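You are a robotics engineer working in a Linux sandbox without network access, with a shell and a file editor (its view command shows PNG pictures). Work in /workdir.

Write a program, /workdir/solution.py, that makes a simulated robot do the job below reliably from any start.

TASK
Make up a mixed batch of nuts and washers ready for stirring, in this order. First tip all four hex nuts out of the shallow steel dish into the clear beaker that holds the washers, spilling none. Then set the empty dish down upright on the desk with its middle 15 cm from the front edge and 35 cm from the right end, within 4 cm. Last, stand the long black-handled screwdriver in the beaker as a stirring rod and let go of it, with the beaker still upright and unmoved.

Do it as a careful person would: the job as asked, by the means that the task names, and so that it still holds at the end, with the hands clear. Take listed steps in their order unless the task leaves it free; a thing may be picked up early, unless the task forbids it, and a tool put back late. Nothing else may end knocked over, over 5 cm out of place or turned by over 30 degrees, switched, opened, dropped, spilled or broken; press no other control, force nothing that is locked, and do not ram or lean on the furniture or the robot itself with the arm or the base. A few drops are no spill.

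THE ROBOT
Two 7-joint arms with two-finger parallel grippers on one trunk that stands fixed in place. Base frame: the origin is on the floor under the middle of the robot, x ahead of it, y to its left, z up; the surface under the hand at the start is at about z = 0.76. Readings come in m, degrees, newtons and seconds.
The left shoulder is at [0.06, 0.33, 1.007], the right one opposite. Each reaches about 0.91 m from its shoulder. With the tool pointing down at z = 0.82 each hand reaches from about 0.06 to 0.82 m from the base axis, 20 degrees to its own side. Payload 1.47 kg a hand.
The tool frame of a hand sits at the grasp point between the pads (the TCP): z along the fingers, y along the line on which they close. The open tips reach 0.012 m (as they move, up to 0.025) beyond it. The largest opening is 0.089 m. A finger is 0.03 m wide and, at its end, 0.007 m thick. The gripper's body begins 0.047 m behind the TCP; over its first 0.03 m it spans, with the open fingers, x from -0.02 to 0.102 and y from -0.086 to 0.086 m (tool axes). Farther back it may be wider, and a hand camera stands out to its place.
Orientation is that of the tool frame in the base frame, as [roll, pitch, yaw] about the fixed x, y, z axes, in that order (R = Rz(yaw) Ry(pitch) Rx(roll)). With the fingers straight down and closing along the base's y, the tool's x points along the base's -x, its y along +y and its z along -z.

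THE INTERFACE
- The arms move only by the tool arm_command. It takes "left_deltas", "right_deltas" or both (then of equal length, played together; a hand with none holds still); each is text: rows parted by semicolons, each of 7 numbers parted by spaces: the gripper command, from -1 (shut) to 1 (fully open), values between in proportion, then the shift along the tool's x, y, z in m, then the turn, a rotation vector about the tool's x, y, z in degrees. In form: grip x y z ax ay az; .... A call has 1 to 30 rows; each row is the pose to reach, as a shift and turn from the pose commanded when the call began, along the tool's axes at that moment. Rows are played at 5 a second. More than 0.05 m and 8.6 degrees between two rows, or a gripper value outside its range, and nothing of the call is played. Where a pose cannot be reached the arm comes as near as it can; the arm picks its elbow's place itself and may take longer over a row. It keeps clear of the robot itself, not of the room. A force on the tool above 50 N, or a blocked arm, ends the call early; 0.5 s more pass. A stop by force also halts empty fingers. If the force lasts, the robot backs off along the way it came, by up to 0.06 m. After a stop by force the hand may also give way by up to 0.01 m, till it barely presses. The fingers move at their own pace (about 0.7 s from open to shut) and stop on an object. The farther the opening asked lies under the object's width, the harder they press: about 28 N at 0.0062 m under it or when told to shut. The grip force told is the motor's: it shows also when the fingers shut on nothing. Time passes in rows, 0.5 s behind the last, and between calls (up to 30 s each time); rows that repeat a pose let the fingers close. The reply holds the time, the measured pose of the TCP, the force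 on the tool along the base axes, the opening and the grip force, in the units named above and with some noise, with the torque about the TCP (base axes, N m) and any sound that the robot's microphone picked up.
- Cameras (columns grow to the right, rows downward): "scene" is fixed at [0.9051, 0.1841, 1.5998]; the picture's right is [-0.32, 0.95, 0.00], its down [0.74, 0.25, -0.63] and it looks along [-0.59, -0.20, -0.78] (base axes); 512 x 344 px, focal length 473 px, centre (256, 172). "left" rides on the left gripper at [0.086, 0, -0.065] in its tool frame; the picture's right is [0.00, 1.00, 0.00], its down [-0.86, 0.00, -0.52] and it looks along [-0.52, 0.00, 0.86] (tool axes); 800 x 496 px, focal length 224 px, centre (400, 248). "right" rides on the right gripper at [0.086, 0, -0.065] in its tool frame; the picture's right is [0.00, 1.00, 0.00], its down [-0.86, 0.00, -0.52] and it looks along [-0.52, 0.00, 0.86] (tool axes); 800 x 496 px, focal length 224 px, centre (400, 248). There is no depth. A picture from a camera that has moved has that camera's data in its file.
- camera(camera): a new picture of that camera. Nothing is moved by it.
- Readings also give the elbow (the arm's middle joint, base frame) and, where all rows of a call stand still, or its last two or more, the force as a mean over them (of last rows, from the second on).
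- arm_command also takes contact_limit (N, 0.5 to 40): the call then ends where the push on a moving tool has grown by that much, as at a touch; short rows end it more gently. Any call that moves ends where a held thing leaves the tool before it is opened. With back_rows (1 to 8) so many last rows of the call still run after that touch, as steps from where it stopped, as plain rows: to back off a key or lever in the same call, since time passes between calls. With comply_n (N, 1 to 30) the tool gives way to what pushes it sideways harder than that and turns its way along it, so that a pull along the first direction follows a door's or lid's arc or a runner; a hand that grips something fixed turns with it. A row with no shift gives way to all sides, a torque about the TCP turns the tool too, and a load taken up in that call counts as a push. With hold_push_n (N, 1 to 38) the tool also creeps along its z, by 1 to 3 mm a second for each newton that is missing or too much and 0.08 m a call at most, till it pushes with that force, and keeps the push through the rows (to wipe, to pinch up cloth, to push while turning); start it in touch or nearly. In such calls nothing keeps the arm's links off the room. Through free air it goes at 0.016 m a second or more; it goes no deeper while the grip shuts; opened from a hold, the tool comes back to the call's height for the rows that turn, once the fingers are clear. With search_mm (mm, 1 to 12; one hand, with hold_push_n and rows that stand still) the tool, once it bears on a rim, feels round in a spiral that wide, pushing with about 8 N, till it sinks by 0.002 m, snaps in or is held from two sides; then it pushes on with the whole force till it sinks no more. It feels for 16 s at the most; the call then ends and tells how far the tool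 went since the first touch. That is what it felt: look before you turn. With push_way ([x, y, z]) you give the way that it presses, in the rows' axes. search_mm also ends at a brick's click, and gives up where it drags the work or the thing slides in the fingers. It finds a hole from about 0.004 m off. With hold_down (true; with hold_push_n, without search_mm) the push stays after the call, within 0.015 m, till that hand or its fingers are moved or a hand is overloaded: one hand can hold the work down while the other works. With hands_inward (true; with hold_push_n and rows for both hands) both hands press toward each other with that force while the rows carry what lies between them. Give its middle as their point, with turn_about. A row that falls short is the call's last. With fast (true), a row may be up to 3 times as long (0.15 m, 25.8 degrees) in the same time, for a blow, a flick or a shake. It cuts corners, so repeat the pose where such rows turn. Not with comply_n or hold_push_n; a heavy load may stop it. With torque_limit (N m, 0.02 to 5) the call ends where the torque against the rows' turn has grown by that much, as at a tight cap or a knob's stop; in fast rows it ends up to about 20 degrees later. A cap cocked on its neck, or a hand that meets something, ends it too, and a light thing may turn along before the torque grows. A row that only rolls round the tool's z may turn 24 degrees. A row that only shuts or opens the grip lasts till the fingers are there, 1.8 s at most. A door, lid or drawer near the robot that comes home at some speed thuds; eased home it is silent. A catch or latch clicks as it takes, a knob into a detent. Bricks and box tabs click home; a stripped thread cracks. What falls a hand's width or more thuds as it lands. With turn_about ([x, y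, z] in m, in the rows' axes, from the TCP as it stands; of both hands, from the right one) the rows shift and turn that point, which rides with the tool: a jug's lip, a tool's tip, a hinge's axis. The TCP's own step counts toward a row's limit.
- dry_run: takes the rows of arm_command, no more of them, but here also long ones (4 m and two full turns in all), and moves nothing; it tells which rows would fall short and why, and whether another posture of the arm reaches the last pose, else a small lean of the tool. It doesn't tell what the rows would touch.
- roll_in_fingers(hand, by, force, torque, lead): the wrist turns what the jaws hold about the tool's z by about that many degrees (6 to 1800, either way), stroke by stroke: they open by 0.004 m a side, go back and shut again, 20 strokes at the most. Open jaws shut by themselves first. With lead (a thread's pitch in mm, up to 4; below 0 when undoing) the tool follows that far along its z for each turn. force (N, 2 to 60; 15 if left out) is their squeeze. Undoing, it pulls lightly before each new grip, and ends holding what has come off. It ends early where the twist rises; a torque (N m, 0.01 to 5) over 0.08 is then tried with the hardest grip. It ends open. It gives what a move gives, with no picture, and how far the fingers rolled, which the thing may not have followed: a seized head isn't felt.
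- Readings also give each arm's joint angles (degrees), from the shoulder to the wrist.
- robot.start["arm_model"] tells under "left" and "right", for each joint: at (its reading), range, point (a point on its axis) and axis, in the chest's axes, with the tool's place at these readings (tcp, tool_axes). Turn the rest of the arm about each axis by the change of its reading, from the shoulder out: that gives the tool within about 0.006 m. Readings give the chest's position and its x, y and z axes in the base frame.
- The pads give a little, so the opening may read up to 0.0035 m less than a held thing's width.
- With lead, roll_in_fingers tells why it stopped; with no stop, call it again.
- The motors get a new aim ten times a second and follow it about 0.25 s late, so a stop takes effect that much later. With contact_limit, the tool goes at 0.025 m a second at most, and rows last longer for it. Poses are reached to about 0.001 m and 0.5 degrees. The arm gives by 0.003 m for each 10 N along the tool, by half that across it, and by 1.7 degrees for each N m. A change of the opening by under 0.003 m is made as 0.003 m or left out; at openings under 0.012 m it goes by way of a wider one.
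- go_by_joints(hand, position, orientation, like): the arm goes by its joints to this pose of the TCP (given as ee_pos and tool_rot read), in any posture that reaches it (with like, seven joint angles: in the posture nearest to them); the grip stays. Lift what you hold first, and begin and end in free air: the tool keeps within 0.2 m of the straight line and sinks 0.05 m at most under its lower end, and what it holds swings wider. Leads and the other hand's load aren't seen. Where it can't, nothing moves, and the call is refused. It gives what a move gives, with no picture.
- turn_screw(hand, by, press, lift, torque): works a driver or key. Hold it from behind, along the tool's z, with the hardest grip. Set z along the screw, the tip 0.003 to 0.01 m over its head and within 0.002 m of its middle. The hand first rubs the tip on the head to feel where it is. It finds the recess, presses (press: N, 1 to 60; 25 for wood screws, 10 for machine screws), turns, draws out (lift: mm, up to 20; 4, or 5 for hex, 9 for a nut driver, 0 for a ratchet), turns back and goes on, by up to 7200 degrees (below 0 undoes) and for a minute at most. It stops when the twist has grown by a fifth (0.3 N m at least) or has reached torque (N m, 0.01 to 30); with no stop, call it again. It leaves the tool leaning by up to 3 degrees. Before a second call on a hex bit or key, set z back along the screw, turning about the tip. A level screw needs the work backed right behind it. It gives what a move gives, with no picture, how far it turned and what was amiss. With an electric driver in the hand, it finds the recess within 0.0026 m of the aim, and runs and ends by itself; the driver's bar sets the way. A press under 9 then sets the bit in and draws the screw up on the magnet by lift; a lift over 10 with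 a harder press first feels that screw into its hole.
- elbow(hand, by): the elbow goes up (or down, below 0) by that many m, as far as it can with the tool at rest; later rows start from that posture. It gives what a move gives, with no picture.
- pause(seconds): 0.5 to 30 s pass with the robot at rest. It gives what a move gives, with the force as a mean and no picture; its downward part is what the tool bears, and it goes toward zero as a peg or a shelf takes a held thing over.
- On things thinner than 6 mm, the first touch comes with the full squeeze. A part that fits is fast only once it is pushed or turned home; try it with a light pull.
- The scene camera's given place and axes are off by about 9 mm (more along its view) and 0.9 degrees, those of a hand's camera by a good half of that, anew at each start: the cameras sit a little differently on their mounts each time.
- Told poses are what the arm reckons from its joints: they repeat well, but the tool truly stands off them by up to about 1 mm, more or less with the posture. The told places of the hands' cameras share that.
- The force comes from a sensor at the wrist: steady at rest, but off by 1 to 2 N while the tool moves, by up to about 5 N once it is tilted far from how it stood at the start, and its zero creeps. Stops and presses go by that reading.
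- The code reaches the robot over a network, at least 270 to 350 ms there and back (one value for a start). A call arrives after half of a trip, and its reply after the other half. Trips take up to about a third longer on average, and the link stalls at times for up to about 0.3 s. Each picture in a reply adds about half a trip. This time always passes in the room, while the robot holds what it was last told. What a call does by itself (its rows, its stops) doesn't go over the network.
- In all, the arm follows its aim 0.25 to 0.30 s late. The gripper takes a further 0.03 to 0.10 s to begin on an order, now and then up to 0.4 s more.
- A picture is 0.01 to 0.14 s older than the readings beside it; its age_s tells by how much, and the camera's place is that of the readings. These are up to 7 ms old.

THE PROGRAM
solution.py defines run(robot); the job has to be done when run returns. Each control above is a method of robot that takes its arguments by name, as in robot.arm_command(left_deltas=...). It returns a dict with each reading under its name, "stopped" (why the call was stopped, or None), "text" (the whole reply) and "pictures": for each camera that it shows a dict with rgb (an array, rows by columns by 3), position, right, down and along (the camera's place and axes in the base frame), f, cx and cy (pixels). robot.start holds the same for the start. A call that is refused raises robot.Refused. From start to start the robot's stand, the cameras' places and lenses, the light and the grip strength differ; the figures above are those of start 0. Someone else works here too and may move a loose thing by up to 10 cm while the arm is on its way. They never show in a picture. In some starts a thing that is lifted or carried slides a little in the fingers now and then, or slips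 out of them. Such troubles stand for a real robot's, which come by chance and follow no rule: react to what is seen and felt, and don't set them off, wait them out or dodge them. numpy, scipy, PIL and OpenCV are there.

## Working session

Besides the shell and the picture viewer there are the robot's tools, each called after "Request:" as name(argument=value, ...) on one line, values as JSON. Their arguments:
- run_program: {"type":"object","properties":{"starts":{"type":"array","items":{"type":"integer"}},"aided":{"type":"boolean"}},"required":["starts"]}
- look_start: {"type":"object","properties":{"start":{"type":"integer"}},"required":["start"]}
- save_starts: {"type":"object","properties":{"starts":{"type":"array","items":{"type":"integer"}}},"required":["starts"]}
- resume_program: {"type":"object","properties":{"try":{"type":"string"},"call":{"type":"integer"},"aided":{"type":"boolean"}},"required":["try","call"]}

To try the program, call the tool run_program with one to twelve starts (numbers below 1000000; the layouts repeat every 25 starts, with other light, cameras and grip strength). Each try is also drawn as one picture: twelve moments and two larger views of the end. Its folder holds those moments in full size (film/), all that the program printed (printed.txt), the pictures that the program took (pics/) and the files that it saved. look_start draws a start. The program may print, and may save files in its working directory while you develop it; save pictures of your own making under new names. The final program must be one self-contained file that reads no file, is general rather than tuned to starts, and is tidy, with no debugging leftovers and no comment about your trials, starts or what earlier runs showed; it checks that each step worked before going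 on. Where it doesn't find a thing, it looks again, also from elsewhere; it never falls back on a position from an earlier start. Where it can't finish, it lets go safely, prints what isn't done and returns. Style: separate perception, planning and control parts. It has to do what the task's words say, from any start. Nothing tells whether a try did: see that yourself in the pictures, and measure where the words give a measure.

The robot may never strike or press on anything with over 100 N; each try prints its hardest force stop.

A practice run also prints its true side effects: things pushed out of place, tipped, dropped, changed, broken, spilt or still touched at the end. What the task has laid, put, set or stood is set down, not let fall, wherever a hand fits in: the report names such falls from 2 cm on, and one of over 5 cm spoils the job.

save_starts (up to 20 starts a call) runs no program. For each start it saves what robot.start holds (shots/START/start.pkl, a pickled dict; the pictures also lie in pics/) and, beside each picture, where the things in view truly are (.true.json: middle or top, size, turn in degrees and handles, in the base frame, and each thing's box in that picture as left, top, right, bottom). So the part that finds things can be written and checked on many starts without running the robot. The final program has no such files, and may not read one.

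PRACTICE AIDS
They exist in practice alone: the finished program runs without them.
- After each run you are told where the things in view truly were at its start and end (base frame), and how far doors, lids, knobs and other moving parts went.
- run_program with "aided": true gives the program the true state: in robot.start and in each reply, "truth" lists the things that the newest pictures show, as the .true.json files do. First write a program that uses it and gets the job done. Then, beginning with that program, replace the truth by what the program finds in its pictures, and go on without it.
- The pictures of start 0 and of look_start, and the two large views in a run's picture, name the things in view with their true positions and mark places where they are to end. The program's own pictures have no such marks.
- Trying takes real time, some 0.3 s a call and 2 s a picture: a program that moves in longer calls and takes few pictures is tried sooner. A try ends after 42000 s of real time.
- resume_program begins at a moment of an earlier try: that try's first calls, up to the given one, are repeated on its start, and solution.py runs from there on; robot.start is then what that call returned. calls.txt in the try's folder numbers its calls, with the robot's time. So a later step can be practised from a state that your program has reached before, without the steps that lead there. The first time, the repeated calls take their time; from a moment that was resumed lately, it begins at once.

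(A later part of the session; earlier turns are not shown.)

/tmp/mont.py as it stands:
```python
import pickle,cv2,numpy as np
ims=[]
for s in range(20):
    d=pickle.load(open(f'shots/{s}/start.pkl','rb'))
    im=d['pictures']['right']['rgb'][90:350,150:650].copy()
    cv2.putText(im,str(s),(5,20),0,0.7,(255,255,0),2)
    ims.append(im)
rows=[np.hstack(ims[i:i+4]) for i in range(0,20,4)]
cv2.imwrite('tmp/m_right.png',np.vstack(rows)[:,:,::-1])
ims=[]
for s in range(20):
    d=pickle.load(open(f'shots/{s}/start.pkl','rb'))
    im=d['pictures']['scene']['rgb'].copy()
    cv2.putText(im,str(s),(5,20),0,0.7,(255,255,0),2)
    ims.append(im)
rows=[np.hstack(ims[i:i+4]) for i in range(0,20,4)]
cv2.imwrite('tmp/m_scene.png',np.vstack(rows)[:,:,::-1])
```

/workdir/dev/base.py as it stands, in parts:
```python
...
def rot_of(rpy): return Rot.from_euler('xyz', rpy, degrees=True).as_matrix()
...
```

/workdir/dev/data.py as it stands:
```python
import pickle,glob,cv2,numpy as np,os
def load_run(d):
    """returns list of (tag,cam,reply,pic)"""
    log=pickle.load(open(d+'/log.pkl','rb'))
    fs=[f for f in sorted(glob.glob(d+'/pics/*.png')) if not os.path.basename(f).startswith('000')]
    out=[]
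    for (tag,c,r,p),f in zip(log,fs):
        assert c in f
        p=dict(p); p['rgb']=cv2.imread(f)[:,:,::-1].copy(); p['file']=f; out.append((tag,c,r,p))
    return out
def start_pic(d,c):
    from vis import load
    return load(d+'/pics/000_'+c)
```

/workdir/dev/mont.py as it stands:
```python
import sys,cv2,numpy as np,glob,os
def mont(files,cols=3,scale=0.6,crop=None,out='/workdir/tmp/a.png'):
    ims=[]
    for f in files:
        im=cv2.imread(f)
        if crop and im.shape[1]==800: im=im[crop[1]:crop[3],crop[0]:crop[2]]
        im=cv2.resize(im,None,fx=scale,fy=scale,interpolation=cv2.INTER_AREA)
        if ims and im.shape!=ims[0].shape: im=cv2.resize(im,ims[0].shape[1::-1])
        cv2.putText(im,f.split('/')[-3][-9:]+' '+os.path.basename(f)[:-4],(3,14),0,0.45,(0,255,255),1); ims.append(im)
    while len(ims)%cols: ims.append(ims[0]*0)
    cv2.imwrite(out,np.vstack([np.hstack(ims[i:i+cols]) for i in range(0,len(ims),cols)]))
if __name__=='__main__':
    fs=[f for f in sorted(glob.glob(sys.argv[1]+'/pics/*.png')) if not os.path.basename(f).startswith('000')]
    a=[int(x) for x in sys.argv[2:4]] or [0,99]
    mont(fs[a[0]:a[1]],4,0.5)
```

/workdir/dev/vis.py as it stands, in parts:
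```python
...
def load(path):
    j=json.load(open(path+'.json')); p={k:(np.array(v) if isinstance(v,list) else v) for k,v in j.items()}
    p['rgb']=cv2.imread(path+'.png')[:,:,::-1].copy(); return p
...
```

View /workdir/tmp/a.png

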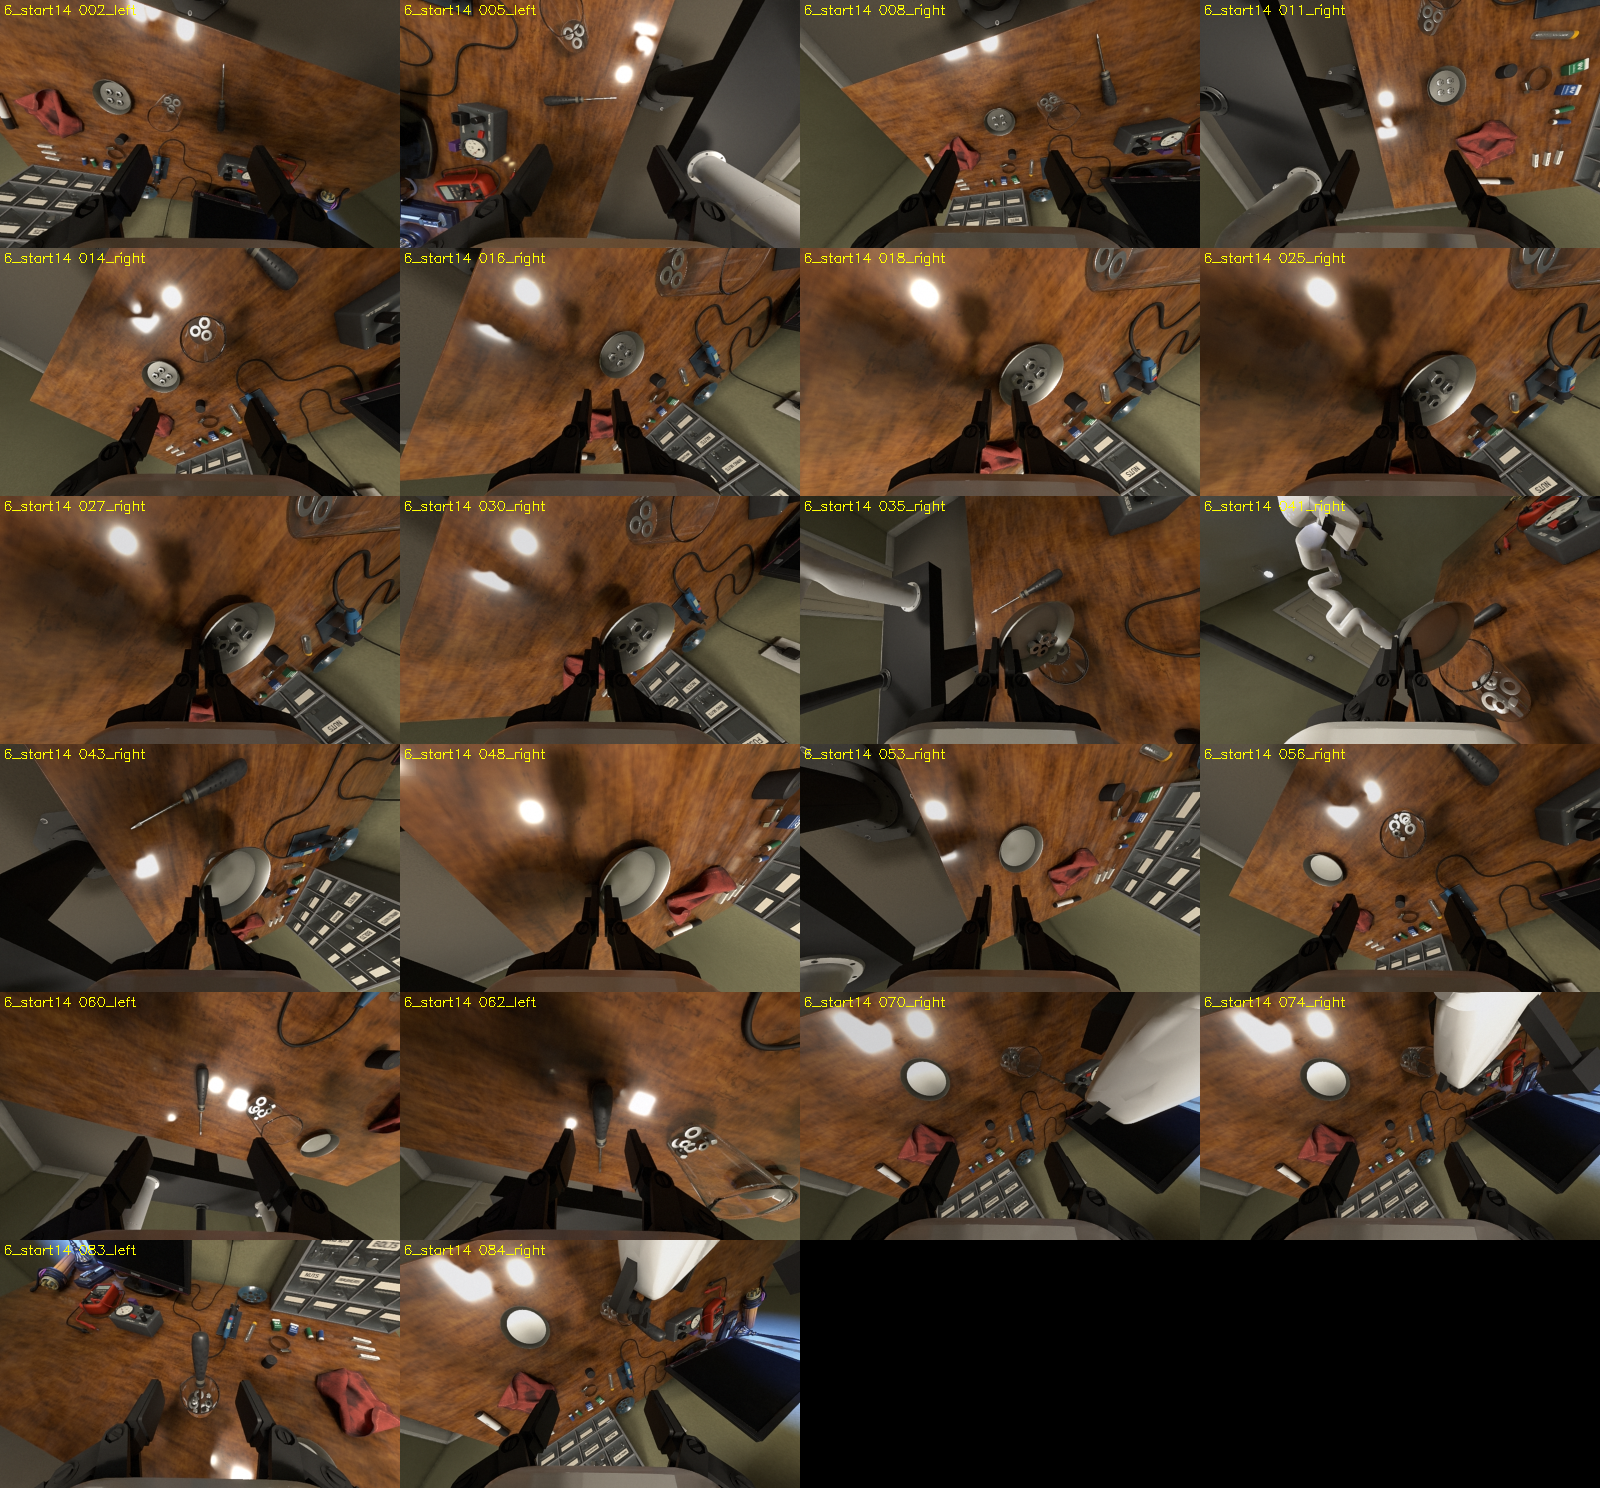

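```bash
cd /workdir/dev && python3 - <<'E'
from mont import mont
from data import *
fs=[]
for s in range(9,21):
    for tag,c,r,p in load_run(f'/workdir/runs/006_start{s}'):
        if tag=='R1': fs.append(p['file'])
mont(fs,3,0.6)
E
```

```text
(no output)
```

View /workdir/tmp/a.png

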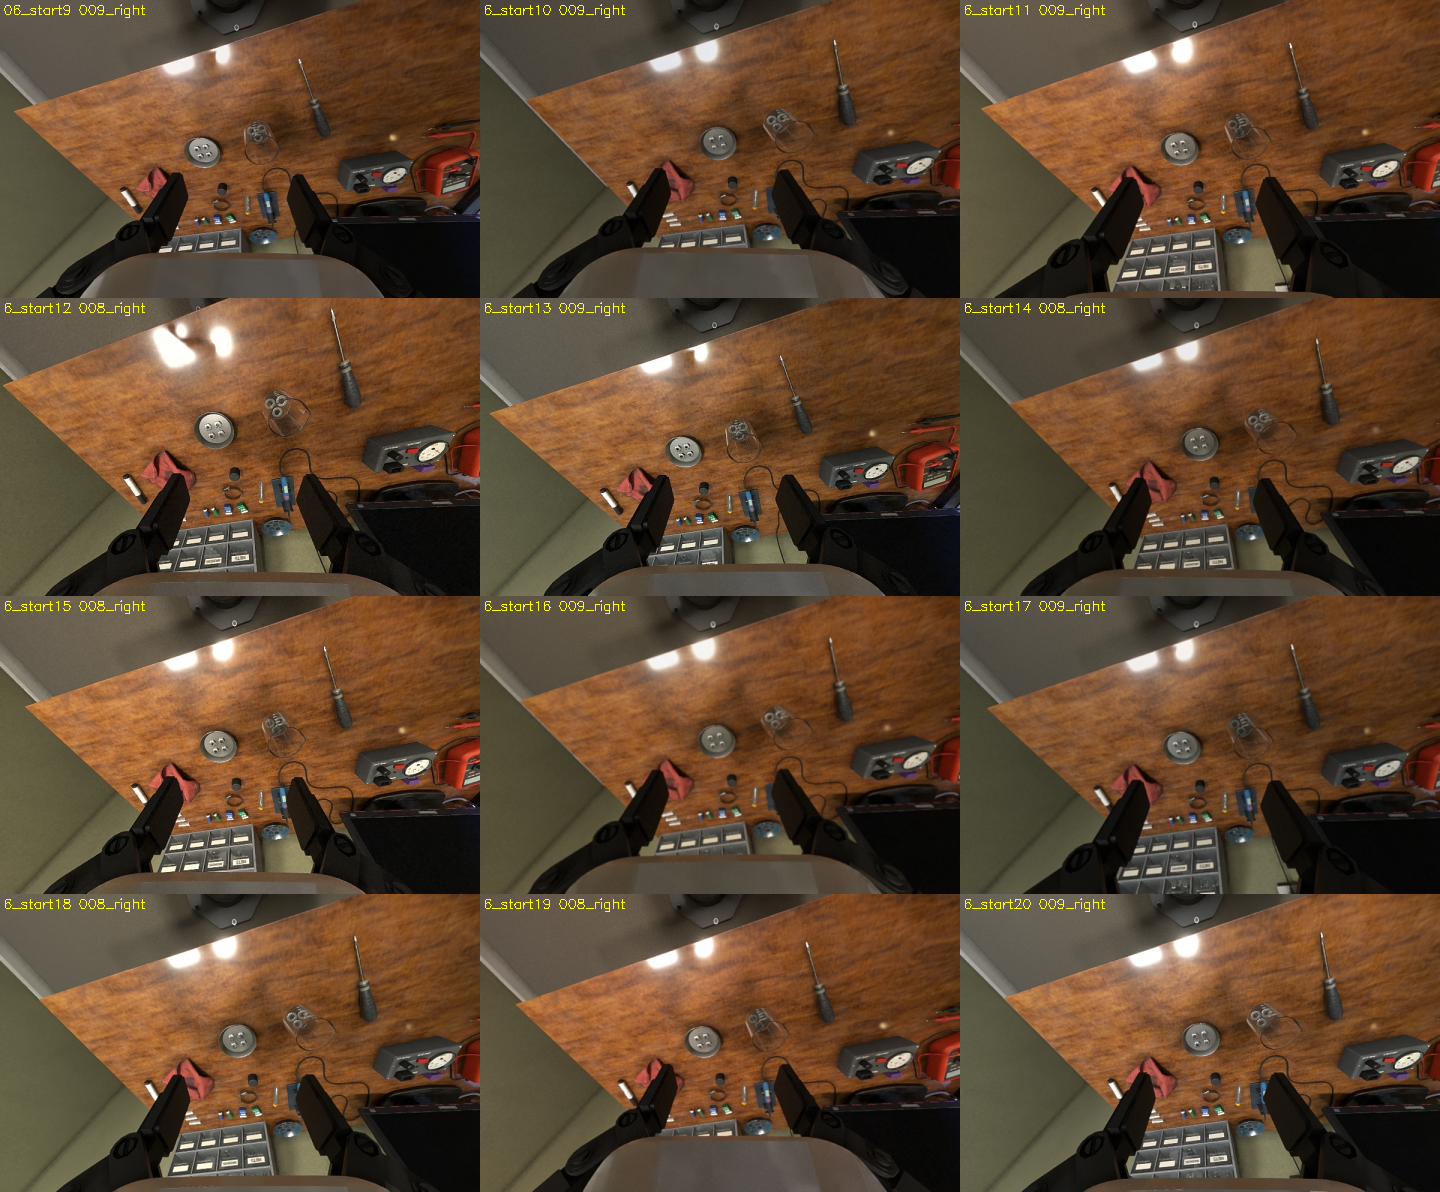

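```bash
cd /workdir && python3 - <<'E'
import re
for s in range(9,21):
    out=[]
    for l in open(f'runs/006_start{s}/log.txt'):
        m=re.match(r'(\w+(?: \d+(?= \d))?) ([\d.]+) .*inhand \[(.*?)\]',l)
        if m and m.group(1) not in('pre','down','deep','set','free','open','away','touch','lean'):
            v=[float(x) for x in m.group(3).split()]
            out.append('%s(%d) %d,%d,%d'%(m.group(1).replace('phi ',''),float(m.group(2)),*[round(x) for x in v]))
    print(s,' '.join(out))
E
python3 - <<'E'
import pickle,numpy as np,sys
sys.path.insert(0,'/workdir/dev')
from base import *
for s in range(0,20):
    st=pickle.load(open(f'/workdir/shots/{s}/start.pkl','rb'))
    o=[]
    for h in('left','right'):
        p=st['pictures'][h]; R=rot_of(st[h+'_tool_rot']); t=np.array(st[h+'_ee_pos'])
        o.append((R.T@(np.array(p['position'])-t)*1000).round(1)); o.append((R.T@np.array(p['along'])).round(3))
    print(s,*o)
E
```

```text
9 shut(31) 0,40,35 lift(34) 0,40,36 up(36) 0,40,36 over(41) 0,40,35 55(48) 0,40,36 75(54) 0,40,36 90(57) -1,40,36 110(60) -2,41,35 back(65) -1,39,35 carry(69) -1,41,35 low(71) -1,40,41 shut(95) -55,0,17 lift(97) -55,0,23 up(99) -55,0,22 over(104) -55,-1,22 over(104) -55,-1,22 in(108) -55,0,22
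10 shut(30) 1,40,38 lift(33) 1,40,39 up(36) 0,40,39 over(41) 1,39,39 55(48) 0,39,40 75(54) 0,40,40 90(58) -1,40,40 110(61) -1,40,40 back(66) 0,40,39 carry(71) 1,40,39 low(73) 0,40,38 shut(100) -54,-1,18 lift(102) -55,0,17 up(104) -54,0,17 over(108) -55,-1,18 over(108) -55,-1,18 in(112) -55,-1,17
11 shut(35) 0,40,34 lift(37) 1,40,35 up(40) 1,40,35 over(45) 1,40,39 55(52) 2,40,38 75(58) 2,40,39 90(62) 1,40,38 110(65) 2,40,38 back(70) 1,40,38 carry(74) 1,40,38 low(77) 2,40,40 shut(103) -55,-1,17 lift(105) -54,-1,17 up(108) -54,-1,18 over(111) -56,0,16 over(111) -56,0,16 in(116) -56,0,16
12 shut(32) 0,40,35 lift(35) 0,40,37 up(36) 1,35,65
13 shut(30) 0,40,35 lift(33) 0,40,36 up(36) 0,40,36 over(41) 0,40,36 55(48) 0,40,36 75(53) 0,40,36 90(57) 1,40,36 110(60) 1,40,36 back(65) 1,40,36 carry(70) 0,39,36 low(72) 0,40,36 shut(100) -56,0,18 lift(102) -56,0,17 up(105) -56,0,17 over(108) -56,0,18 over(108) -56,0,18 in(113) -56,0,18
14 shut(30) 0,40,35 lift(33) 1,40,36 up(36) 0,40,36 over(41) 2,40,37 55(48) 2,40,37 75(53) 1,40,38 90(57) 2,40,37 110(60) 2,40,37 back(65) -1,40,43 carry(69) -1,40,43 low(72) 0,39,43 shut(99) -55,-1,16 lift(101) -55,0,17 up(103) -55,-1,19 over(107) -56,0,21 over(107) -56,0,21 in(111) -55,0,22
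15 shut(30) 0,41,35 lift(33) 1,39,36 up(36) 0,40,35 over(41) 0,39,36 55(47) 0,40,37 75(53) 0,40,36 90(57) 0,40,36 110(60) 0,40,36 back(65) 0,39,35 carry(69) 0,40,35 low(71) 1,40,36 shut(98) -55,-1,16 lift(100) -55,0,16 up(103) -55,0,17 over(106) -55,0,16 over(106) -55,0,16 in(111) -55,-1,16
16 shut(34) 1,41,35 lift(36) 0,40,36 up(39) 0,39,36 over(44) 0,39,35 55(51) 1,39,36 75(57) 0,40,36 90(61) 1,40,36 110(64) 1,40,36 back(69) 0,40,36 carry(73) 2,40,37 low(75) 2,40,38 shut(101) -54,-1,17 lift(103) -53,-1,17 up(105) -53,0,19 over(109) -54,0,19 over(109) -54,0,19 in(114) -54,0,19
17 shut(34) 0,40,34 lift(36) 2,40,40 up(39) 2,40,40 over(44) 1,40,40 55(51) 2,39,41 75(57) 2,39,40 90(61) 2,39,41 110(64) 2,40,41 back(69) 1,40,40 carry(73) 2,40,40 low(75) 1,40,40 shut(104) -55,0,16 lift(105) -55,0,16 up(108) -55,0,17 over(112) -55,-1,16 over(112) -55,-1,16 in(118) -55,0,17
18 shut(33) 0,41,35 lift(35) 0,40,35 up(38) 0,41,36 over(43) 1,40,35 55(50) 0,40,36 75(56) 0,40,36 90(60) 0,40,37 110(63) 0,40,36 back(68) 0,39,35 carry(72) 1,40,36 low(74) 1,40,35 shut(102) -54,0,17 lift(104) -55,-1,17 up(106) -54,-1,17 over(110) -54,-1,17 over(110) -54,-1,17 in(114) -54,0,18
19 shut(31) 0,41,35 lift(34) 0,40,36 up(37) 0,39,35 over(42) 0,40,36 55(49) 0,40,35 75(54) 1,40,36 90(58) 0,40,36 110(61) 0,40,36 back(66) 1,40,36 carry(70) 1,40,42 low(72) 1,39,42 shut(98) -55,-1,17 lift(100) -54,-2,16 up(102) -54,-2,17 over(107) -54,0,20 over(107) -54,0,20 in(112) -55,1,20
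20 shut(33) 0,40,35 lift(36) 1,40,36 up(38) 0,40,38 over(43) 1,39,38 55(51) 0,39,38 75(56) 0,40,39 90(60) 0,39,39 110(63) 0,39,39 back(68) 0,40,39 carry(72) 1,40,38 low(74) 1,40,38 shut(101) -55,-1,17 lift(103) -55,-1,17 up(105) -54,-1,17 over(110) -56,0,26 over(110) -56,0,26 in(114) -56,0,27
0 [ 86.9   0.6 -63.8] [-0.517  0.     0.856] [ 85.7  -0.8 -65.3] [-0.518 -0.     0.855]
1 [ 86.2  -0.7 -63.7] [-0.517 -0.002  0.856] [ 86.    1.1 -65.1] [-0.517 -0.001  0.856]
2 [ 86.9  -0.3 -63.6] [-0.518 -0.001  0.855] [ 85.2   0.1 -65.1] [-0.518 -0.001  0.855]
3 [ 86.6   0.2 -64.1] [-0.516 -0.001  0.857] [ 85.8  -0.3 -64.9] [-0.517 -0.     0.856]
4 [ 86.7  -0.9 -63.9] [-0.516  0.003  0.857] [ 85.7   0.9 -65.1] [-0.516  0.002  0.857]
5 [ 86.5  -0.9 -63.7] [-0.516  0.001  0.857] [ 85.6   0.6 -65.2] [-0.517  0.001  0.856]
6 [ 86.2   0.6 -63.6] [-0.517  0.002  0.856] [ 87.  -1. -65.] [-0.517  0.001  0.856]
7 [ 86.1   0.6 -63.8] [-0.517 -0.001  0.856] [ 87.   -0.7 -64.8] [-0.518 -0.     0.856]
8 [ 86.2  -0.6 -63.9] [-0.518 -0.     0.855] [ 86.2   0.8 -65. ] [-0.519 -0.     0.855]
9 [ 85.7  -0.3 -63.5] [-0.518  0.001  0.855] [ 87.1   0.4 -65.1] [-0.517  0.001  0.856]
10 [ 87.2  -0.1 -64. ] [-0.518 -0.     0.856] [ 85.7  -0.2 -64.7] [-0.517  0.     0.856]
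11 [ 86.8  -0.7 -63.6] [-0.516  0.     0.856] [ 85.2  -0.  -65. ] [-0.517  0.     0.856]
12 [ 86.2  -0.6 -63.8] [-0.518 -0.     0.855] [ 86.2   0.9 -65. ] [-0.518  0.     0.856]
13 [ 85.7  -0.1 -63.7] [-0.517 -0.001  0.856] [ 87.    0.4 -65.2] [-0.518  0.001  0.856]
14 [ 86.9   0.6 -63.8] [-0.517 -0.001  0.856] [ 86.1  -0.9 -65.1] [-0.518 -0.     0.856]
15 [ 85.7  -0.6 -63.8] [-0.517 -0.002  0.856] [ 86.4   0.7 -65.1] [-0.517 -0.     0.856]
16 [ 86.6   0.6 -64.1] [-0.517  0.001  0.856] [ 86.3  -0.8 -65. ] [-0.516  0.001  0.856]
17 [ 85.9  -0.4 -64.2] [-0.518  0.     0.855] [ 86.2   0.7 -65.1] [-0.518 -0.001  0.856]
18 [ 86.9  -0.4 -63.7] [-0.518  0.001  0.856] [ 85.7  -0.  -65. ] [-0.518  0.002  0.856]
19 [ 86.7   0.5 -63.6] [-0.516  0.     0.856] [ 85.9  -1.  -64.7] [-0.516  0.001  0.856]
```

```bash
mkdir -p /workdir/dev/parts && cd /workdir/dev && cat > parts/00_head.py <<'E'
"""Tip the nuts into the beaker, set the dish down at its place, stand the screwdriver in the beaker.

The file has three parts: perception (what the hand cameras show), planning (which poses to take)
and control (moving the arms and checking every step).  Lengths are in metres, angles in degrees.
"""
from collections import namedtuple
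from itertools import combinations

import cv2
import numpy as np
from scipy.optimize import least_squares
from scipy.spatial.transform import Rotation

# The task's measures.
GOAL_FROM_FRONT = 0.15
GOAL_FROM_RIGHT = 0.35
DESK_HEIGHT = 0.76

# The things.
DISH_RADIUS = 0.0495
DISH_HEIGHT = 0.019
DISH_WALL_LEAN = 21.0
BEAKER_RADIUS = 0.0345
BEAKER_HEIGHT = 0.095
DRIVER_LENGTH = 0.196
DRIVER_SLOPE = 3.0

# The hands.
FULL_GAP = 0.0888
FINGER_REACH = 0.0245
SHOULDER = {'left': np.array([0.06, 0.33]), 'right': np.array([0.06, -0.33])}

UP = np.array([0.0, 0.0, 1.0])
POINTING_DOWN = np.diag([-1.0, 1.0, -1.0])

Pose = namedtuple('Pose', 'place axes')


def heading(angle):
    """The level unit vector at this angle from the base's x."""
    angle = np.radians(angle)
    return np.stack([np.cos(angle), np.sin(angle), np.zeros_like(angle)], -1)


def bearing(vector):
    return float(np.degrees(np.arctan2(vector[1], vector[0])))


def about(axis, angle):
    """The matrix of a turn about this axis."""
    return Rotation.from_rotvec(unit(np.asarray(axis, float)) * np.radians(angle)).as_matrix()


def unit(vectors):
    return vectors / np.maximum(np.linalg.norm(vectors, axis=-1, keepdims=True), 1e-9)


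def wrapped(angle):
    return (angle + 180.0) % 360.0 - 180.0


def apart(a, b):
    """The level distance between two places."""
    return float(np.hypot(a[0] - b[0], a[1] - b[1]))

E
cat > parts/10_view.py <<'E'

# ======================================================================================================
# Perception
# ======================================================================================================

class View:
    """A picture of a hand's camera, with the pose of that hand."""

    def __init__(self, hand, reply, mount):
        picture = reply['pictures'][hand]
        self.hand = hand
        self.tool = tool_pose(reply, hand)
        self.gap = reply[hand + '_finger_gap']
        self.rgb = np.asarray(picture['rgb'], np.float32)
        self.focal = picture['f']
        self.middle = np.array([picture['cx'], picture['cy']]) - 0.5
        self.told = Pose(np.array(picture['position']),
                         np.array([picture['right'], picture['down'], picture['along']]).T)
        smooth = cv2.GaussianBlur(self.rgb, (0, 0), 0.7)
        self.light = np.log(smooth.mean(2) + 10.0)
        self.warmth = (smooth[..., 0] - smooth[..., 2]) / (smooth.sum(2) + 15.0)
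        self.set_mount(mount)

    def eye_for(self, mount):
        """The camera's pose, if it sits on its mount off by this shift and turn."""
        return Pose(self.told.place + self.told.axes @ mount[:3],
                    self.told.axes @ Rotation.from_rotvec(mount[3:]).as_matrix())

    def set_mount(self, mount):
        self.eye = self.eye_for(mount)
        self.free = np.ones(self.light.shape, np.float32)
        for corners in own_hand_parts(self.gap):
            self.hide(self.tool.place + corners @ self.tool.axes.T)

    def hide(self, corners):
        """Leave out the part of the picture that a convex body covers."""
        pixels = np.clip(self.project(corners), -4000, 4000).astype(np.int32)
        cv2.fillConvexPoly(self.free, cv2.convexHull(pixels), 0.0)

    def project(self, points):
        seen = (points - self.eye.place).astype(np.float32) @ self.eye.axes.astype(np.float32)
        return (seen[..., :2] * (self.focal / np.maximum(seen[..., 2:], 1e-3)) + self.middle).astype(np.float32)

    def on_level(self, pixels, height, eye=None):
        """Where the rays of these pixels meet a level plane."""
        eye = eye or self.eye
        rays = np.c_[(pixels - self.middle) / self.focal, np.ones(len(pixels))] @ eye.axes.T
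        return eye.place + rays * ((height - eye.place[2]) / rays[:, 2:])


def tool_pose(reply, hand):
    return Pose(np.array(reply[hand + '_ee_pos'], float),
                Rotation.from_euler('xyz', reply[hand + '_tool_rot'], degrees=True).as_matrix())


def own_hand_parts(gap):
    """Convex bodies, in the tool frame, that enclose the fingers and the gripper's body."""
    tip = np.interp(gap, [0.03, 0.05, 0.07, FULL_GAP], [0.025, 0.023, 0.019, 0.012]) + 0.002
    inner = gap / 2 - 0.002
    parts = [np.array([[x, y, -0.045] for x in (-0.04, 0.028) for y in (-0.09, 0.09)])]
    for side in (-1, 1):
        pad = [(y, z) for y in (inner, inner + 0.013) for z in (tip, tip - 0.04)]
        link = [(inner, tip - 0.036), (inner + 0.022, tip - 0.032), (0.01, -0.05), (inner + 0.045, -0.05)]
        for outline, half_width in ((pad, 0.0165), (link, 0.019)):
            parts.append(np.array([[x, side * y, z] for y, z in outline for x in (-half_width, half_width)]))
    return parts


def pick(image, pixels):
    """The image's values at these pixels; zero outside it."""
    flat = pixels.reshape(-1, 2)
    rows = np.zeros((-(-len(flat) // 512) * 512, 2), np.float32)
    rows[:len(flat)] = flat
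    values = cv2.remap(image, rows.reshape(-1, 512, 2), None, cv2.INTER_LINEAR)
    return values.reshape(len(rows), -1)[:len(flat)].reshape(pixels.shape[:-1] + image.shape[2:])


def level_grid(low, high, step, height):
    """Points of a level plane between two corners: rows along x, columns along y."""
    x, y = np.meshgrid(np.arange(low[0], high[0], step), np.arange(low[1], high[1], step), indexing='ij')
    return np.stack([x, y, np.full_like(x, height)], -1)

E
cat > parts/12_calib.py <<'E'

# ---- The cameras' mounts and the desk's height, from the wood grain that several views share --------

def grain_map(view, grid, wood):
    """The fine grain of the desk's top on the grid, and where it shows as bare wood from near enough."""
    pixels = view.project(grid)
    light = pick(view.light, pixels)
    offset = grid - view.eye.place
    near = np.hypot(offset[..., 0], offset[..., 1]) < -1.25 * offset[..., 2]
    bare = (pick(view.free * (view.warmth > 0.55 * wood), pixels) > 0.99) & near
    return cv2.GaussianBlur(light, (0, 0), 1.0) - cv2.GaussianBlur(light, (0, 0), 4.0), bare


def match_grain(first, second, reach, half=16):
    """Patches of one grain map found again in another: cell, shift, and how sharply the shift is known."""
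    size = 2 * half + 1
    usable = cv2.blur((first[1] & second[1]).astype(np.float32), (size, size)) > 0.99
    edge = half + reach
    for i in range(edge, usable.shape[0] - edge, half + 4):
        for j in range(edge, usable.shape[1] - edge, half + 4):
            if not usable[i, j]:
                continue
            fit = cv2.matchTemplate(second[0][i - edge:i + edge + 1, j - edge:j + edge + 1],
                                    first[0][i - half:i + half + 1, j - half:j + half + 1], cv2.TM_CCOEFF_NORMED)
            a, b = np.unravel_index(fit.argmax(), fit.shape)
            if fit[a, b] < 0.55 or not (0 < a < 2 * reach and 0 < b < 2 * reach):
                continue
            top = fit[a - 1:a + 2, b - 1:b + 2]
            slope = np.array([top[2, 1] - top[0, 1], top[1, 2] - top[1, 0]]) / 2
            twist = (top[2, 2] + top[0, 0] - top[2, 0] - top[0, 2]) / 4
            curve = -np.array([[top[2, 1] + top[0, 1] - 2 * top[1, 1], twist],
                               [twist, top[1, 2] + top[1, 0] - 2 * top[1, 1]]])
            if np.linalg.eigvalsh(curve)[0] > 0.01:
                shift = np.array([a, b]) - reach + np.linalg.solve(curve, slope)
                yield (i, j), shift, np.linalg.cholesky(curve / np.trace(curve)).T


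def calibrate(views, wood):
    """Each camera's error on its mount and the desk's height, such that the grain agrees in all views."""
    step = 0.0015
    spread = np.r_[np.tile([0.004] * 3 + [0.007] * 3, 2), DESK_SPREAD]
    eyes = np.array([view.eye.place for view in views])

    def unpack(errors):
        values = errors * spread
        return {'left': values[:6], 'right': values[6:12]}, DESK_HEIGHT + values[12]

    def misfit(errors, pairs):
        mounts, height = unpack(errors)
        parts = []
        for a, b, pixels_a, pixels_b, weights in pairs:
            gaps = (a.on_level(pixels_a, height, a.eye_for(mounts[a.hand]))
                    - b.on_level(pixels_b, height, b.eye_for(mounts[b.hand])))[:, :2]
            parts.append(np.einsum('nij,nj->ni', weights, gaps).ravel() / 0.001)
        return np.concatenate(parts)

    errors, agreeing = np.zeros(13), 0
    for reach, tolerance in ((22, 3.0), (5, 0.7)):
        grid = level_grid(eyes.min(0) - 0.3, eyes.max(0) + 0.3, step, unpack(errors)[1])
        maps = [grain_map(view, grid, wood) for view in views]
        pairs = []
        for a, b in combinations(range(len(views)), 2):
            found = list(match_grain(maps[a], maps[b], reach))
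            if found:
                points = np.array([grid[cell] for cell, _, _ in found])
                shifts = np.array([[*shift, 0.0] for _, shift, _ in found]) * step
                pairs.append((views[a], views[b], views[a].project(points), views[b].project(points + shifts),
                              np.array([weight for _, _, weight in found])))
        if not pairs:
            break
        for _ in range(5):
            trust = 1 / np.sqrt(1 + (misfit(errors, pairs) / tolerance) ** 2)
            errors = least_squares(lambda e: np.r_[trust * misfit(e, pairs), e], errors, max_nfev=4).x
        agreeing = int((np.abs(misfit(errors, pairs)) < 1.0).sum() // 2)
        global DEBUG; DEBUG=(len(misfit(errors,pairs))//2, np.median(np.abs(misfit(errors,pairs))))
        for view in views:
            view.set_mount(unpack(errors)[0][view.hand])
    return (*unpack(errors), agreeing)

DESK_SPREAD=0.01
def wood_warmth(views, height):
    """How warm the desk's colour shows, measured under the cameras."""
    values = []
    for view in views:
        pixels = view.project(level_grid(view.tool.place - 0.1, view.tool.place + 0.1, 0.005, height))
        values.append(pick(view.warmth, pixels)[pick(view.free, pixels) > 0.99])
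    return float(np.median(np.concatenate(values)))

E
cat > build.py <<'E'
import glob,importlib,sys
def build(out='/workdir/dev/sol.py'):
    s=''.join(open(f).read() for f in sorted(glob.glob('/workdir/dev/parts/*.py')))
    open(out,'w').write(s.rstrip()+'\n')
if __name__=='__main__': build(); build('/workdir/solution.py')
E
cat > T.py <<'E'
import sys,time,pickle,numpy as np,cv2
sys.path.insert(0,'/workdir/dev')
from build import build; build()
import sol; from sol import *
from data import load_run
np.set_printoptions(precision=3,suppress=True,linewidth=200)
def views_of(d,mounts=None):
    out={}
    for tag,c,r,p in load_run(d):
        if c=='scene': continue
        r=dict(r); r['pictures']={c:p}
        v=View(c,r,mounts[c] if mounts else np.zeros(6)); v.truth=r.get('truth'); v.tag=tag; v.reply=r
        out[tag if tag not in out else tag+'2']=v
    return out
def tr(v,name):
    t=[t for t in v.truth if t['name']==name]
    return t[0] if t else None
def tile(ims,cols,out='/workdir/tmp/a.png'):
    ims=list(ims)
    while len(ims)%cols: ims.append(ims[0]*0)
    cv2.imwrite(out,np.vstack([np.hstack(ims[i:i+cols]) for i in range(0,len(ims),cols)]))
def bgr(v,gain=1.0): return np.clip(v.rgb[:,:,::-1]*gain,0,255).astype(np.uint8).copy()
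E
cat > t_cal.py <<'E'
from T import *
res={}
for s in range(9,21):
    V=views_of(f'/workdir/runs/006_start{s}')
    vs=[V[k] for k in('L1','L2','R1','R2')]
    t=time.time(); w=wood_warmth(vs,0.76); m,h,n=calibrate(vs,w); t=time.time()-t
    print(s,'w %.2f'%w,'h %.4f'%h,n,sol.DEBUG,[np.r_[m[k][:3]*1000,np.degrees(m[k][3:])].round(1) for k in m],'%.1fs'%t)
    if s==9:
        for k,v in V.items(): print(k,(v.tool.axes.T@(v.told.place-v.tool.place)*1000).round(1),end='; ')
        print()
    res[s]=(m,h,w)
pickle.dump(res,open('/workdir/tmp/cal.pkl','wb'))
E
python3 t_cal.py
```

```text
Traceback (most recent call last):
  File "/workdir/dev/t_cal.py", line 4, in <module>
    V=views_of(f'/workdir/runs/006_start{s}')
  File "/workdir/dev/T.py", line 12, in views_of
    v=View(c,r,mounts[c] if mounts else np.zeros(6)); v.truth=r.get('truth'); v.tag=tag; v.reply=r
  File "/workdir/dev/sol.py", line 77, in __init__
    self.tool = tool_pose(reply, hand)
                ~~~~~~~~~^^^^^^^^^^^^^
  File "/workdir/dev/sol.py", line 117, in tool_pose
    return Pose(np.array(reply[hand + '_ee_pos'], float),
                         ~~~~~^^^^^^^^^^^^^^^^^^
KeyError: 'left_ee_pos'
```

```bash
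cd /workdir/dev && python3 - <<'E'
from data import *
L=load_run('/workdir/runs/006_start9')
for t,c,r,p in L[:1]:
    print({k:v for k,v in r.items() if k!='truth'}); print({k:v for k,v in p.items() if k!='rgb'})
E
```

```text
{'stopped': None, 'text': 'taken', 'taken': ''}
{'position': array([0.4166, 0.1263, 1.0848]), 'right': array([-2.593e-01,  9.658e-01,  9.000e-04]), 'down': array([0.8265, 0.2215, 0.5174]), 'along': array([ 0.4996,  0.1349, -0.8557]), 'f': 223.9, 'cx': 400.0, 'cy': 248.0, 'age_s': 0.016, 'file': '/workdir/runs/006_start9/pics/002_left.png'}
```

```bash
cd /workdir/dev && python3 - <<'E'
import re
s=open('parts/10_view.py').read()
s=s.replace('''    def __init__(self, hand, reply, mount):
        picture = reply['pictures'][hand]
        self.hand = hand
        self.tool = tool_pose(reply, hand)
        self.gap = reply[hand + '_finger_gap']
''','''    def __init__(self, picture, hand, tool, gap, mount):
        self.hand, self.tool, self.gap = hand, tool, gap
''')
s=re.sub(r"def tool_pose.*?\n\n\n","",s,flags=re.S)
open('parts/10_view.py','w').write(s)
s=open('T.py').read()
s=s.replace('''        r=dict(r); r['pictures']={c:p}
        v=View(c,r,mounts[c] if mounts else np.zeros(6))''','''        C=np.array([p['right'],p['down'],p['along']]).T; Rt=C@CAM.T
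        tool=Pose(p['position']-Rt@[0.086,0,-0.065],Rt)
        gap=GAP.get(tag,0.0888) if not(tag=='end' and c=='left') else 0.07
        v=View(p,c,tool,gap,mounts[c] if mounts else np.zeros(6))''')
s=s.replace("def views_of","CAM=np.array([[0,1,0],[-0.8557,0,-0.5174],[-0.5174,0,0.8557]]).T\nGAP=dict(dish_high=.022,dish_pre=.022,free=.022,sd_pre=.05,**{k:.006 for k in 'shut lift up phi55 phi110 back low'.split()})\ndef views_of")
open('T.py','w').write(s)
E
sed -i '/if s==9/,+2d' t_cal.py; python3 t_cal.py
```

```text
9 w 0.26 h 0.7572 375 (380, np.float64(0.07442898791251462)) [array([ 8. , -3.9,  0.5,  0.4, -0.6,  1.1]), array([ 1.5,  0.4, -0.9,  0.2,  0.1, -0.3])] 0.4s
10 w 0.27 h 0.7563 325 (329, np.float64(0.07981098217793131)) [array([-0.3, -0.3,  0.9, -0.3,  1. , -0.2]), array([-1.2,  4.8,  1.1, -0.1,  0.2, -1.1])] 0.4s
11 w 0.26 h 0.7639 311 (314, np.float64(0.09241923265414886)) [array([-1.1,  1.8, -3.7, -0. ,  0.2, -1.4]), array([-0.7,  3.4,  6.2, -0.2,  0.3, -0.4])] 0.3s
12 w 0.26 h 0.7634 321 (323, np.float64(0.06118552945501634)) [array([-0.8,  1.4,  1.1, -0.1,  0.5,  0.3]), array([-2.8,  3.1,  1.6,  0. , -0.1, -0.2])] 0.3s
13 w 0.27 h 0.7588 366 (368, np.float64(0.05297905752936785)) [array([-0.6, -1.6, -0.4, -0. , -0.6,  0.1]), array([-5.9, -0. ,  0.1, -0. ,  0.8, -0.1])] 0.4s
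14 w 0.28 h 0.7605 310 (315, np.float64(0.07176568114072082)) [array([-0.6,  5.7,  6.4, -0.6, -0.1, -0.6]), array([-1.4, -1.1, -4. ,  0. , -0.4, -0.2])] 0.3s
15 w 0.28 h 0.7655 322 (323, np.float64(0.05060283734986762)) [array([-2.1,  3.9,  7.1,  0.2, -0.7,  0.5]), array([ 3. , -1. , -5.5, -0.2,  0.1, -0.2])] 0.3s
16 w 0.28 h 0.7560 330 (334, np.float64(0.063865579402555)) [array([-3.2,  4.3,  2. ,  0.1,  0.2, -0.3]), array([-0.7,  2.5,  0.5,  0.2,  0.5,  0.1])] 0.3s
17 w 0.26 h 0.7654 314 (318, np.float64(0.05418281199981498)) [array([ 4.1, -0.5,  0.6, -0.4,  0.2, -0.6]), array([-5. ,  0. ,  1.3,  0.1, -0.2, -0.4])] 0.3s
18 w 0.27 h 0.7625 303 (309, np.float64(0.05082016701258165)) [array([ 1.4,  5.9,  4.6, -0.6,  1. , -0.3]), array([-4.5,  0. , -0.9,  0.3,  0.7, -0.2])] 0.3s
19 w 0.29 h 0.7518 355 (359, np.float64(0.08733057544898078)) [array([ 5.7, -2.4,  1.2,  0. ,  0.3, -0.3]), array([-3.2,  0.9, -1.8, -0.3, -0.2, -0.4])] 0.3s
20 w 0.24 h 0.7586 307 (311, np.float64(0.06033164384331752)) [array([-5.8, -0.3, -3.7, -0.2,  0.3, -0.3]), array([-7.6,  1. ,  4.1, -0.1,  0.1, -0.4])] 0.3s
```

```bash
cd /workdir/dev && sed -i 's|gaps).ravel() / 0.001)|gaps).ravel() / 0.0002)|; s|((22, 3.0), (5, 0.7))|((22, 10.0), (5, 1.5))|; s|pairs)) < 1.0).sum()|pairs)) < 2.5).sum()|' parts/12_calib.py && python3 t_cal.py | cut -c1-200; sed -i 's/DESK_SPREAD=0.01/DESK_SPREAD=0.0003/' parts/12_calib.py;  python3 t_cal.py | cut -c1-200
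```

```text
9 w 0.26 h 0.7547 370 (382, np.float64(0.3483941276797934)) [array([ 7.8, -5.2,  3.6,  0.4, -0.7,  1.1]), array([ 1.9, -1. ,  2.1,  0.2,  0. , -0.3])] 0.4s
10 w 0.27 h 0.7561 319 (331, np.float64(0.37886627016821295)) [array([-0.3, -0.4,  1. , -0.3,  1. , -0.2]), array([-1. ,  4.8,  1.1, -0.1,  0.1, -1.1])] 0.4s
11 w 0.26 h 0.7651 303 (314, np.float64(0.44914389149393796)) [array([-0.8,  2.4, -5.2, -0.1,  0.2, -1.4]), array([-0.7,  4.1,  4.6, -0.2,  0.3, -0.5])] 0.3s
12 w 0.26 h 0.7634 316 (328, np.float64(0.2780638804991987)) [array([-1. ,  1.5,  0.9, -0.1,  0.5,  0.3]), array([-2.9,  3.2,  1.5,  0. , -0.1, -0.2])] 0.3s
13 w 0.27 h 0.7597 356 (365, np.float64(0.2658835672122538)) [array([-0.5, -1.2, -1.6, -0.1, -0.6,  0.1]), array([-6.2,  0.3, -1. , -0. ,  0.8, -0.1])] 0.4s
14 w 0.28 h 0.7592 304 (319, np.float64(0.34014442431104475)) [array([-0.5,  4.9,  8. , -0.6, -0.1, -0.6]), array([-0.9, -1.8, -2.6, -0. , -0.4, -0.2])] 0.4s
15 w 0.28 h 0.7654 323 (329, np.float64(0.24128897007073702)) [array([-2. ,  4. ,  7.3,  0.2, -0.7,  0.5]), array([ 3. , -1.1, -5.4, -0.2,  0.1, -0.2])] 0.3s
16 w 0.28 h 0.7541 333 (351, np.float64(0.33145791976986805)) [array([-3.6,  3.4,  4.4,  0.1,  0.2, -0.2]), array([-0.5,  1.6,  2.9,  0.2,  0.5,  0.1])] 0.4s
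17 w 0.26 h 0.7645 309 (323, np.float64(0.27216735504013445)) [array([ 4.1, -1.1,  1.7, -0.4,  0.2, -0.6]), array([-4.8, -0.4,  2.4,  0.1, -0.2, -0.4])] 0.4s
18 w 0.27 h 0.7614 297 (312, np.float64(0.240867617681302)) [array([ 1.2,  5.3,  5.8, -0.6,  1. , -0.4]), array([-4.4, -0.5,  0.4,  0.3,  0.7, -0.2])] 0.3s
19 w 0.29 h 0.7507 348 (359, np.float64(0.4146608265567696)) [array([ 5.8, -3.1,  2.6,  0. ,  0.3, -0.3]), array([-3. ,  0.2, -0.5, -0.3, -0.2, -0.4])] 0.4s
20 w 0.24 h 0.7590 305 (317, np.float64(0.2998706199397191)) [array([-5.9, -0.1, -4.3, -0.2,  0.4, -0.3]), array([-7.7,  1.1,  3.6, -0.1,  0.1, -0.4])] 0.3s
9 w 0.26 h 0.7599 365 (377, np.float64(0.3497524199306077)) [array([ 8.5, -2.5, -2.9,  0.4, -0.7,  1.1]), array([ 1.1,  1.8, -4.3,  0.2,  0. , -0.3])] 0.3s
10 w 0.27 h 0.7599 306 (318, np.float64(0.3462912116565834)) [array([ 0.2,  1.6, -3.7, -0.3,  1. , -0.2]), array([-1.4,  6.8, -3.7, -0.1,  0.1, -1.1])] 0.4s
11 w 0.26 h 0.7601 307 (320, np.float64(0.45915232950919854)) [array([-1.4, -0.2,  1. , -0. ,  0.2, -1.4]), array([-0. ,  1.5, 10.8, -0.2,  0.3, -0.5])] 0.4s
12 w 0.26 h 0.7601 318 (330, np.float64(0.2833319212320284)) [array([-1.4, -0.2,  5.1, -0.1,  0.5,  0.3]), array([-2.4,  1.4,  5.7,  0. , -0. , -0.2])] 0.3s
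13 w 0.27 h 0.7600 353 (361, np.float64(0.28147761257604)) [array([-0.4, -1.1, -1.9, -0.1, -0.6,  0.1]), array([-6.3,  0.4, -1.3, -0. ,  0.8, -0.1])] 0.4s
14 w 0.28 h 0.7600 303 (317, np.float64(0.31610725664515504)) [array([-0.4,  5.3,  7.1, -0.6, -0.1, -0.6]), array([-1. , -1.4, -3.5, -0. , -0.4, -0.2])] 0.3s
15 w 0.28 h 0.7601 329 (338, np.float64(0.24782056088535415)) [array([-2.6,  1.2, 13.7,  0.2, -0.7,  0.5]), array([ 3.7, -3.8,  1.2, -0.2,  0.1, -0.2])] 0.3s
16 w 0.28 h 0.7599 319 (330, np.float64(0.3241522157127317)) [array([-2.9,  6.4, -2.8,  0.1,  0.2, -0.3]), array([-1.2,  4.5, -4.3,  0.2,  0.5,  0.1])] 0.3s
17 w 0.26 h 0.7601 312 (327, np.float64(0.2700578257709538)) [array([ 3.5, -3.3,  7.1, -0.4,  0.2, -0.6]), array([-4.2, -2.7,  7.8,  0.1, -0.2, -0.4])] 0.3s
18 w 0.27 h 0.7600 293 (308, np.float64(0.2348751228054608)) [array([ 1. ,  4.6,  7.6, -0.6,  1. , -0.4]), array([-4.2, -1.2,  2.2,  0.3,  0.7, -0.2])] 0.3s
19 w 0.29 h 0.7598 334 (346, np.float64(0.4377938321417856)) [array([ 6.9,  1.6, -8.7,  0. ,  0.3, -0.3]), array([ -4.2,   5. , -11.9,  -0.3,  -0.2,  -0.4])] 0.3s
20 w 0.24 h 0.7600 299 (308, np.float64(0.2894131729018394)) [array([-5.8,  0.5, -5.5, -0.2,  0.4, -0.3]), array([-7.9,  1.6,  2.3, -0.1,  0.1, -0.4])] 0.3s
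```

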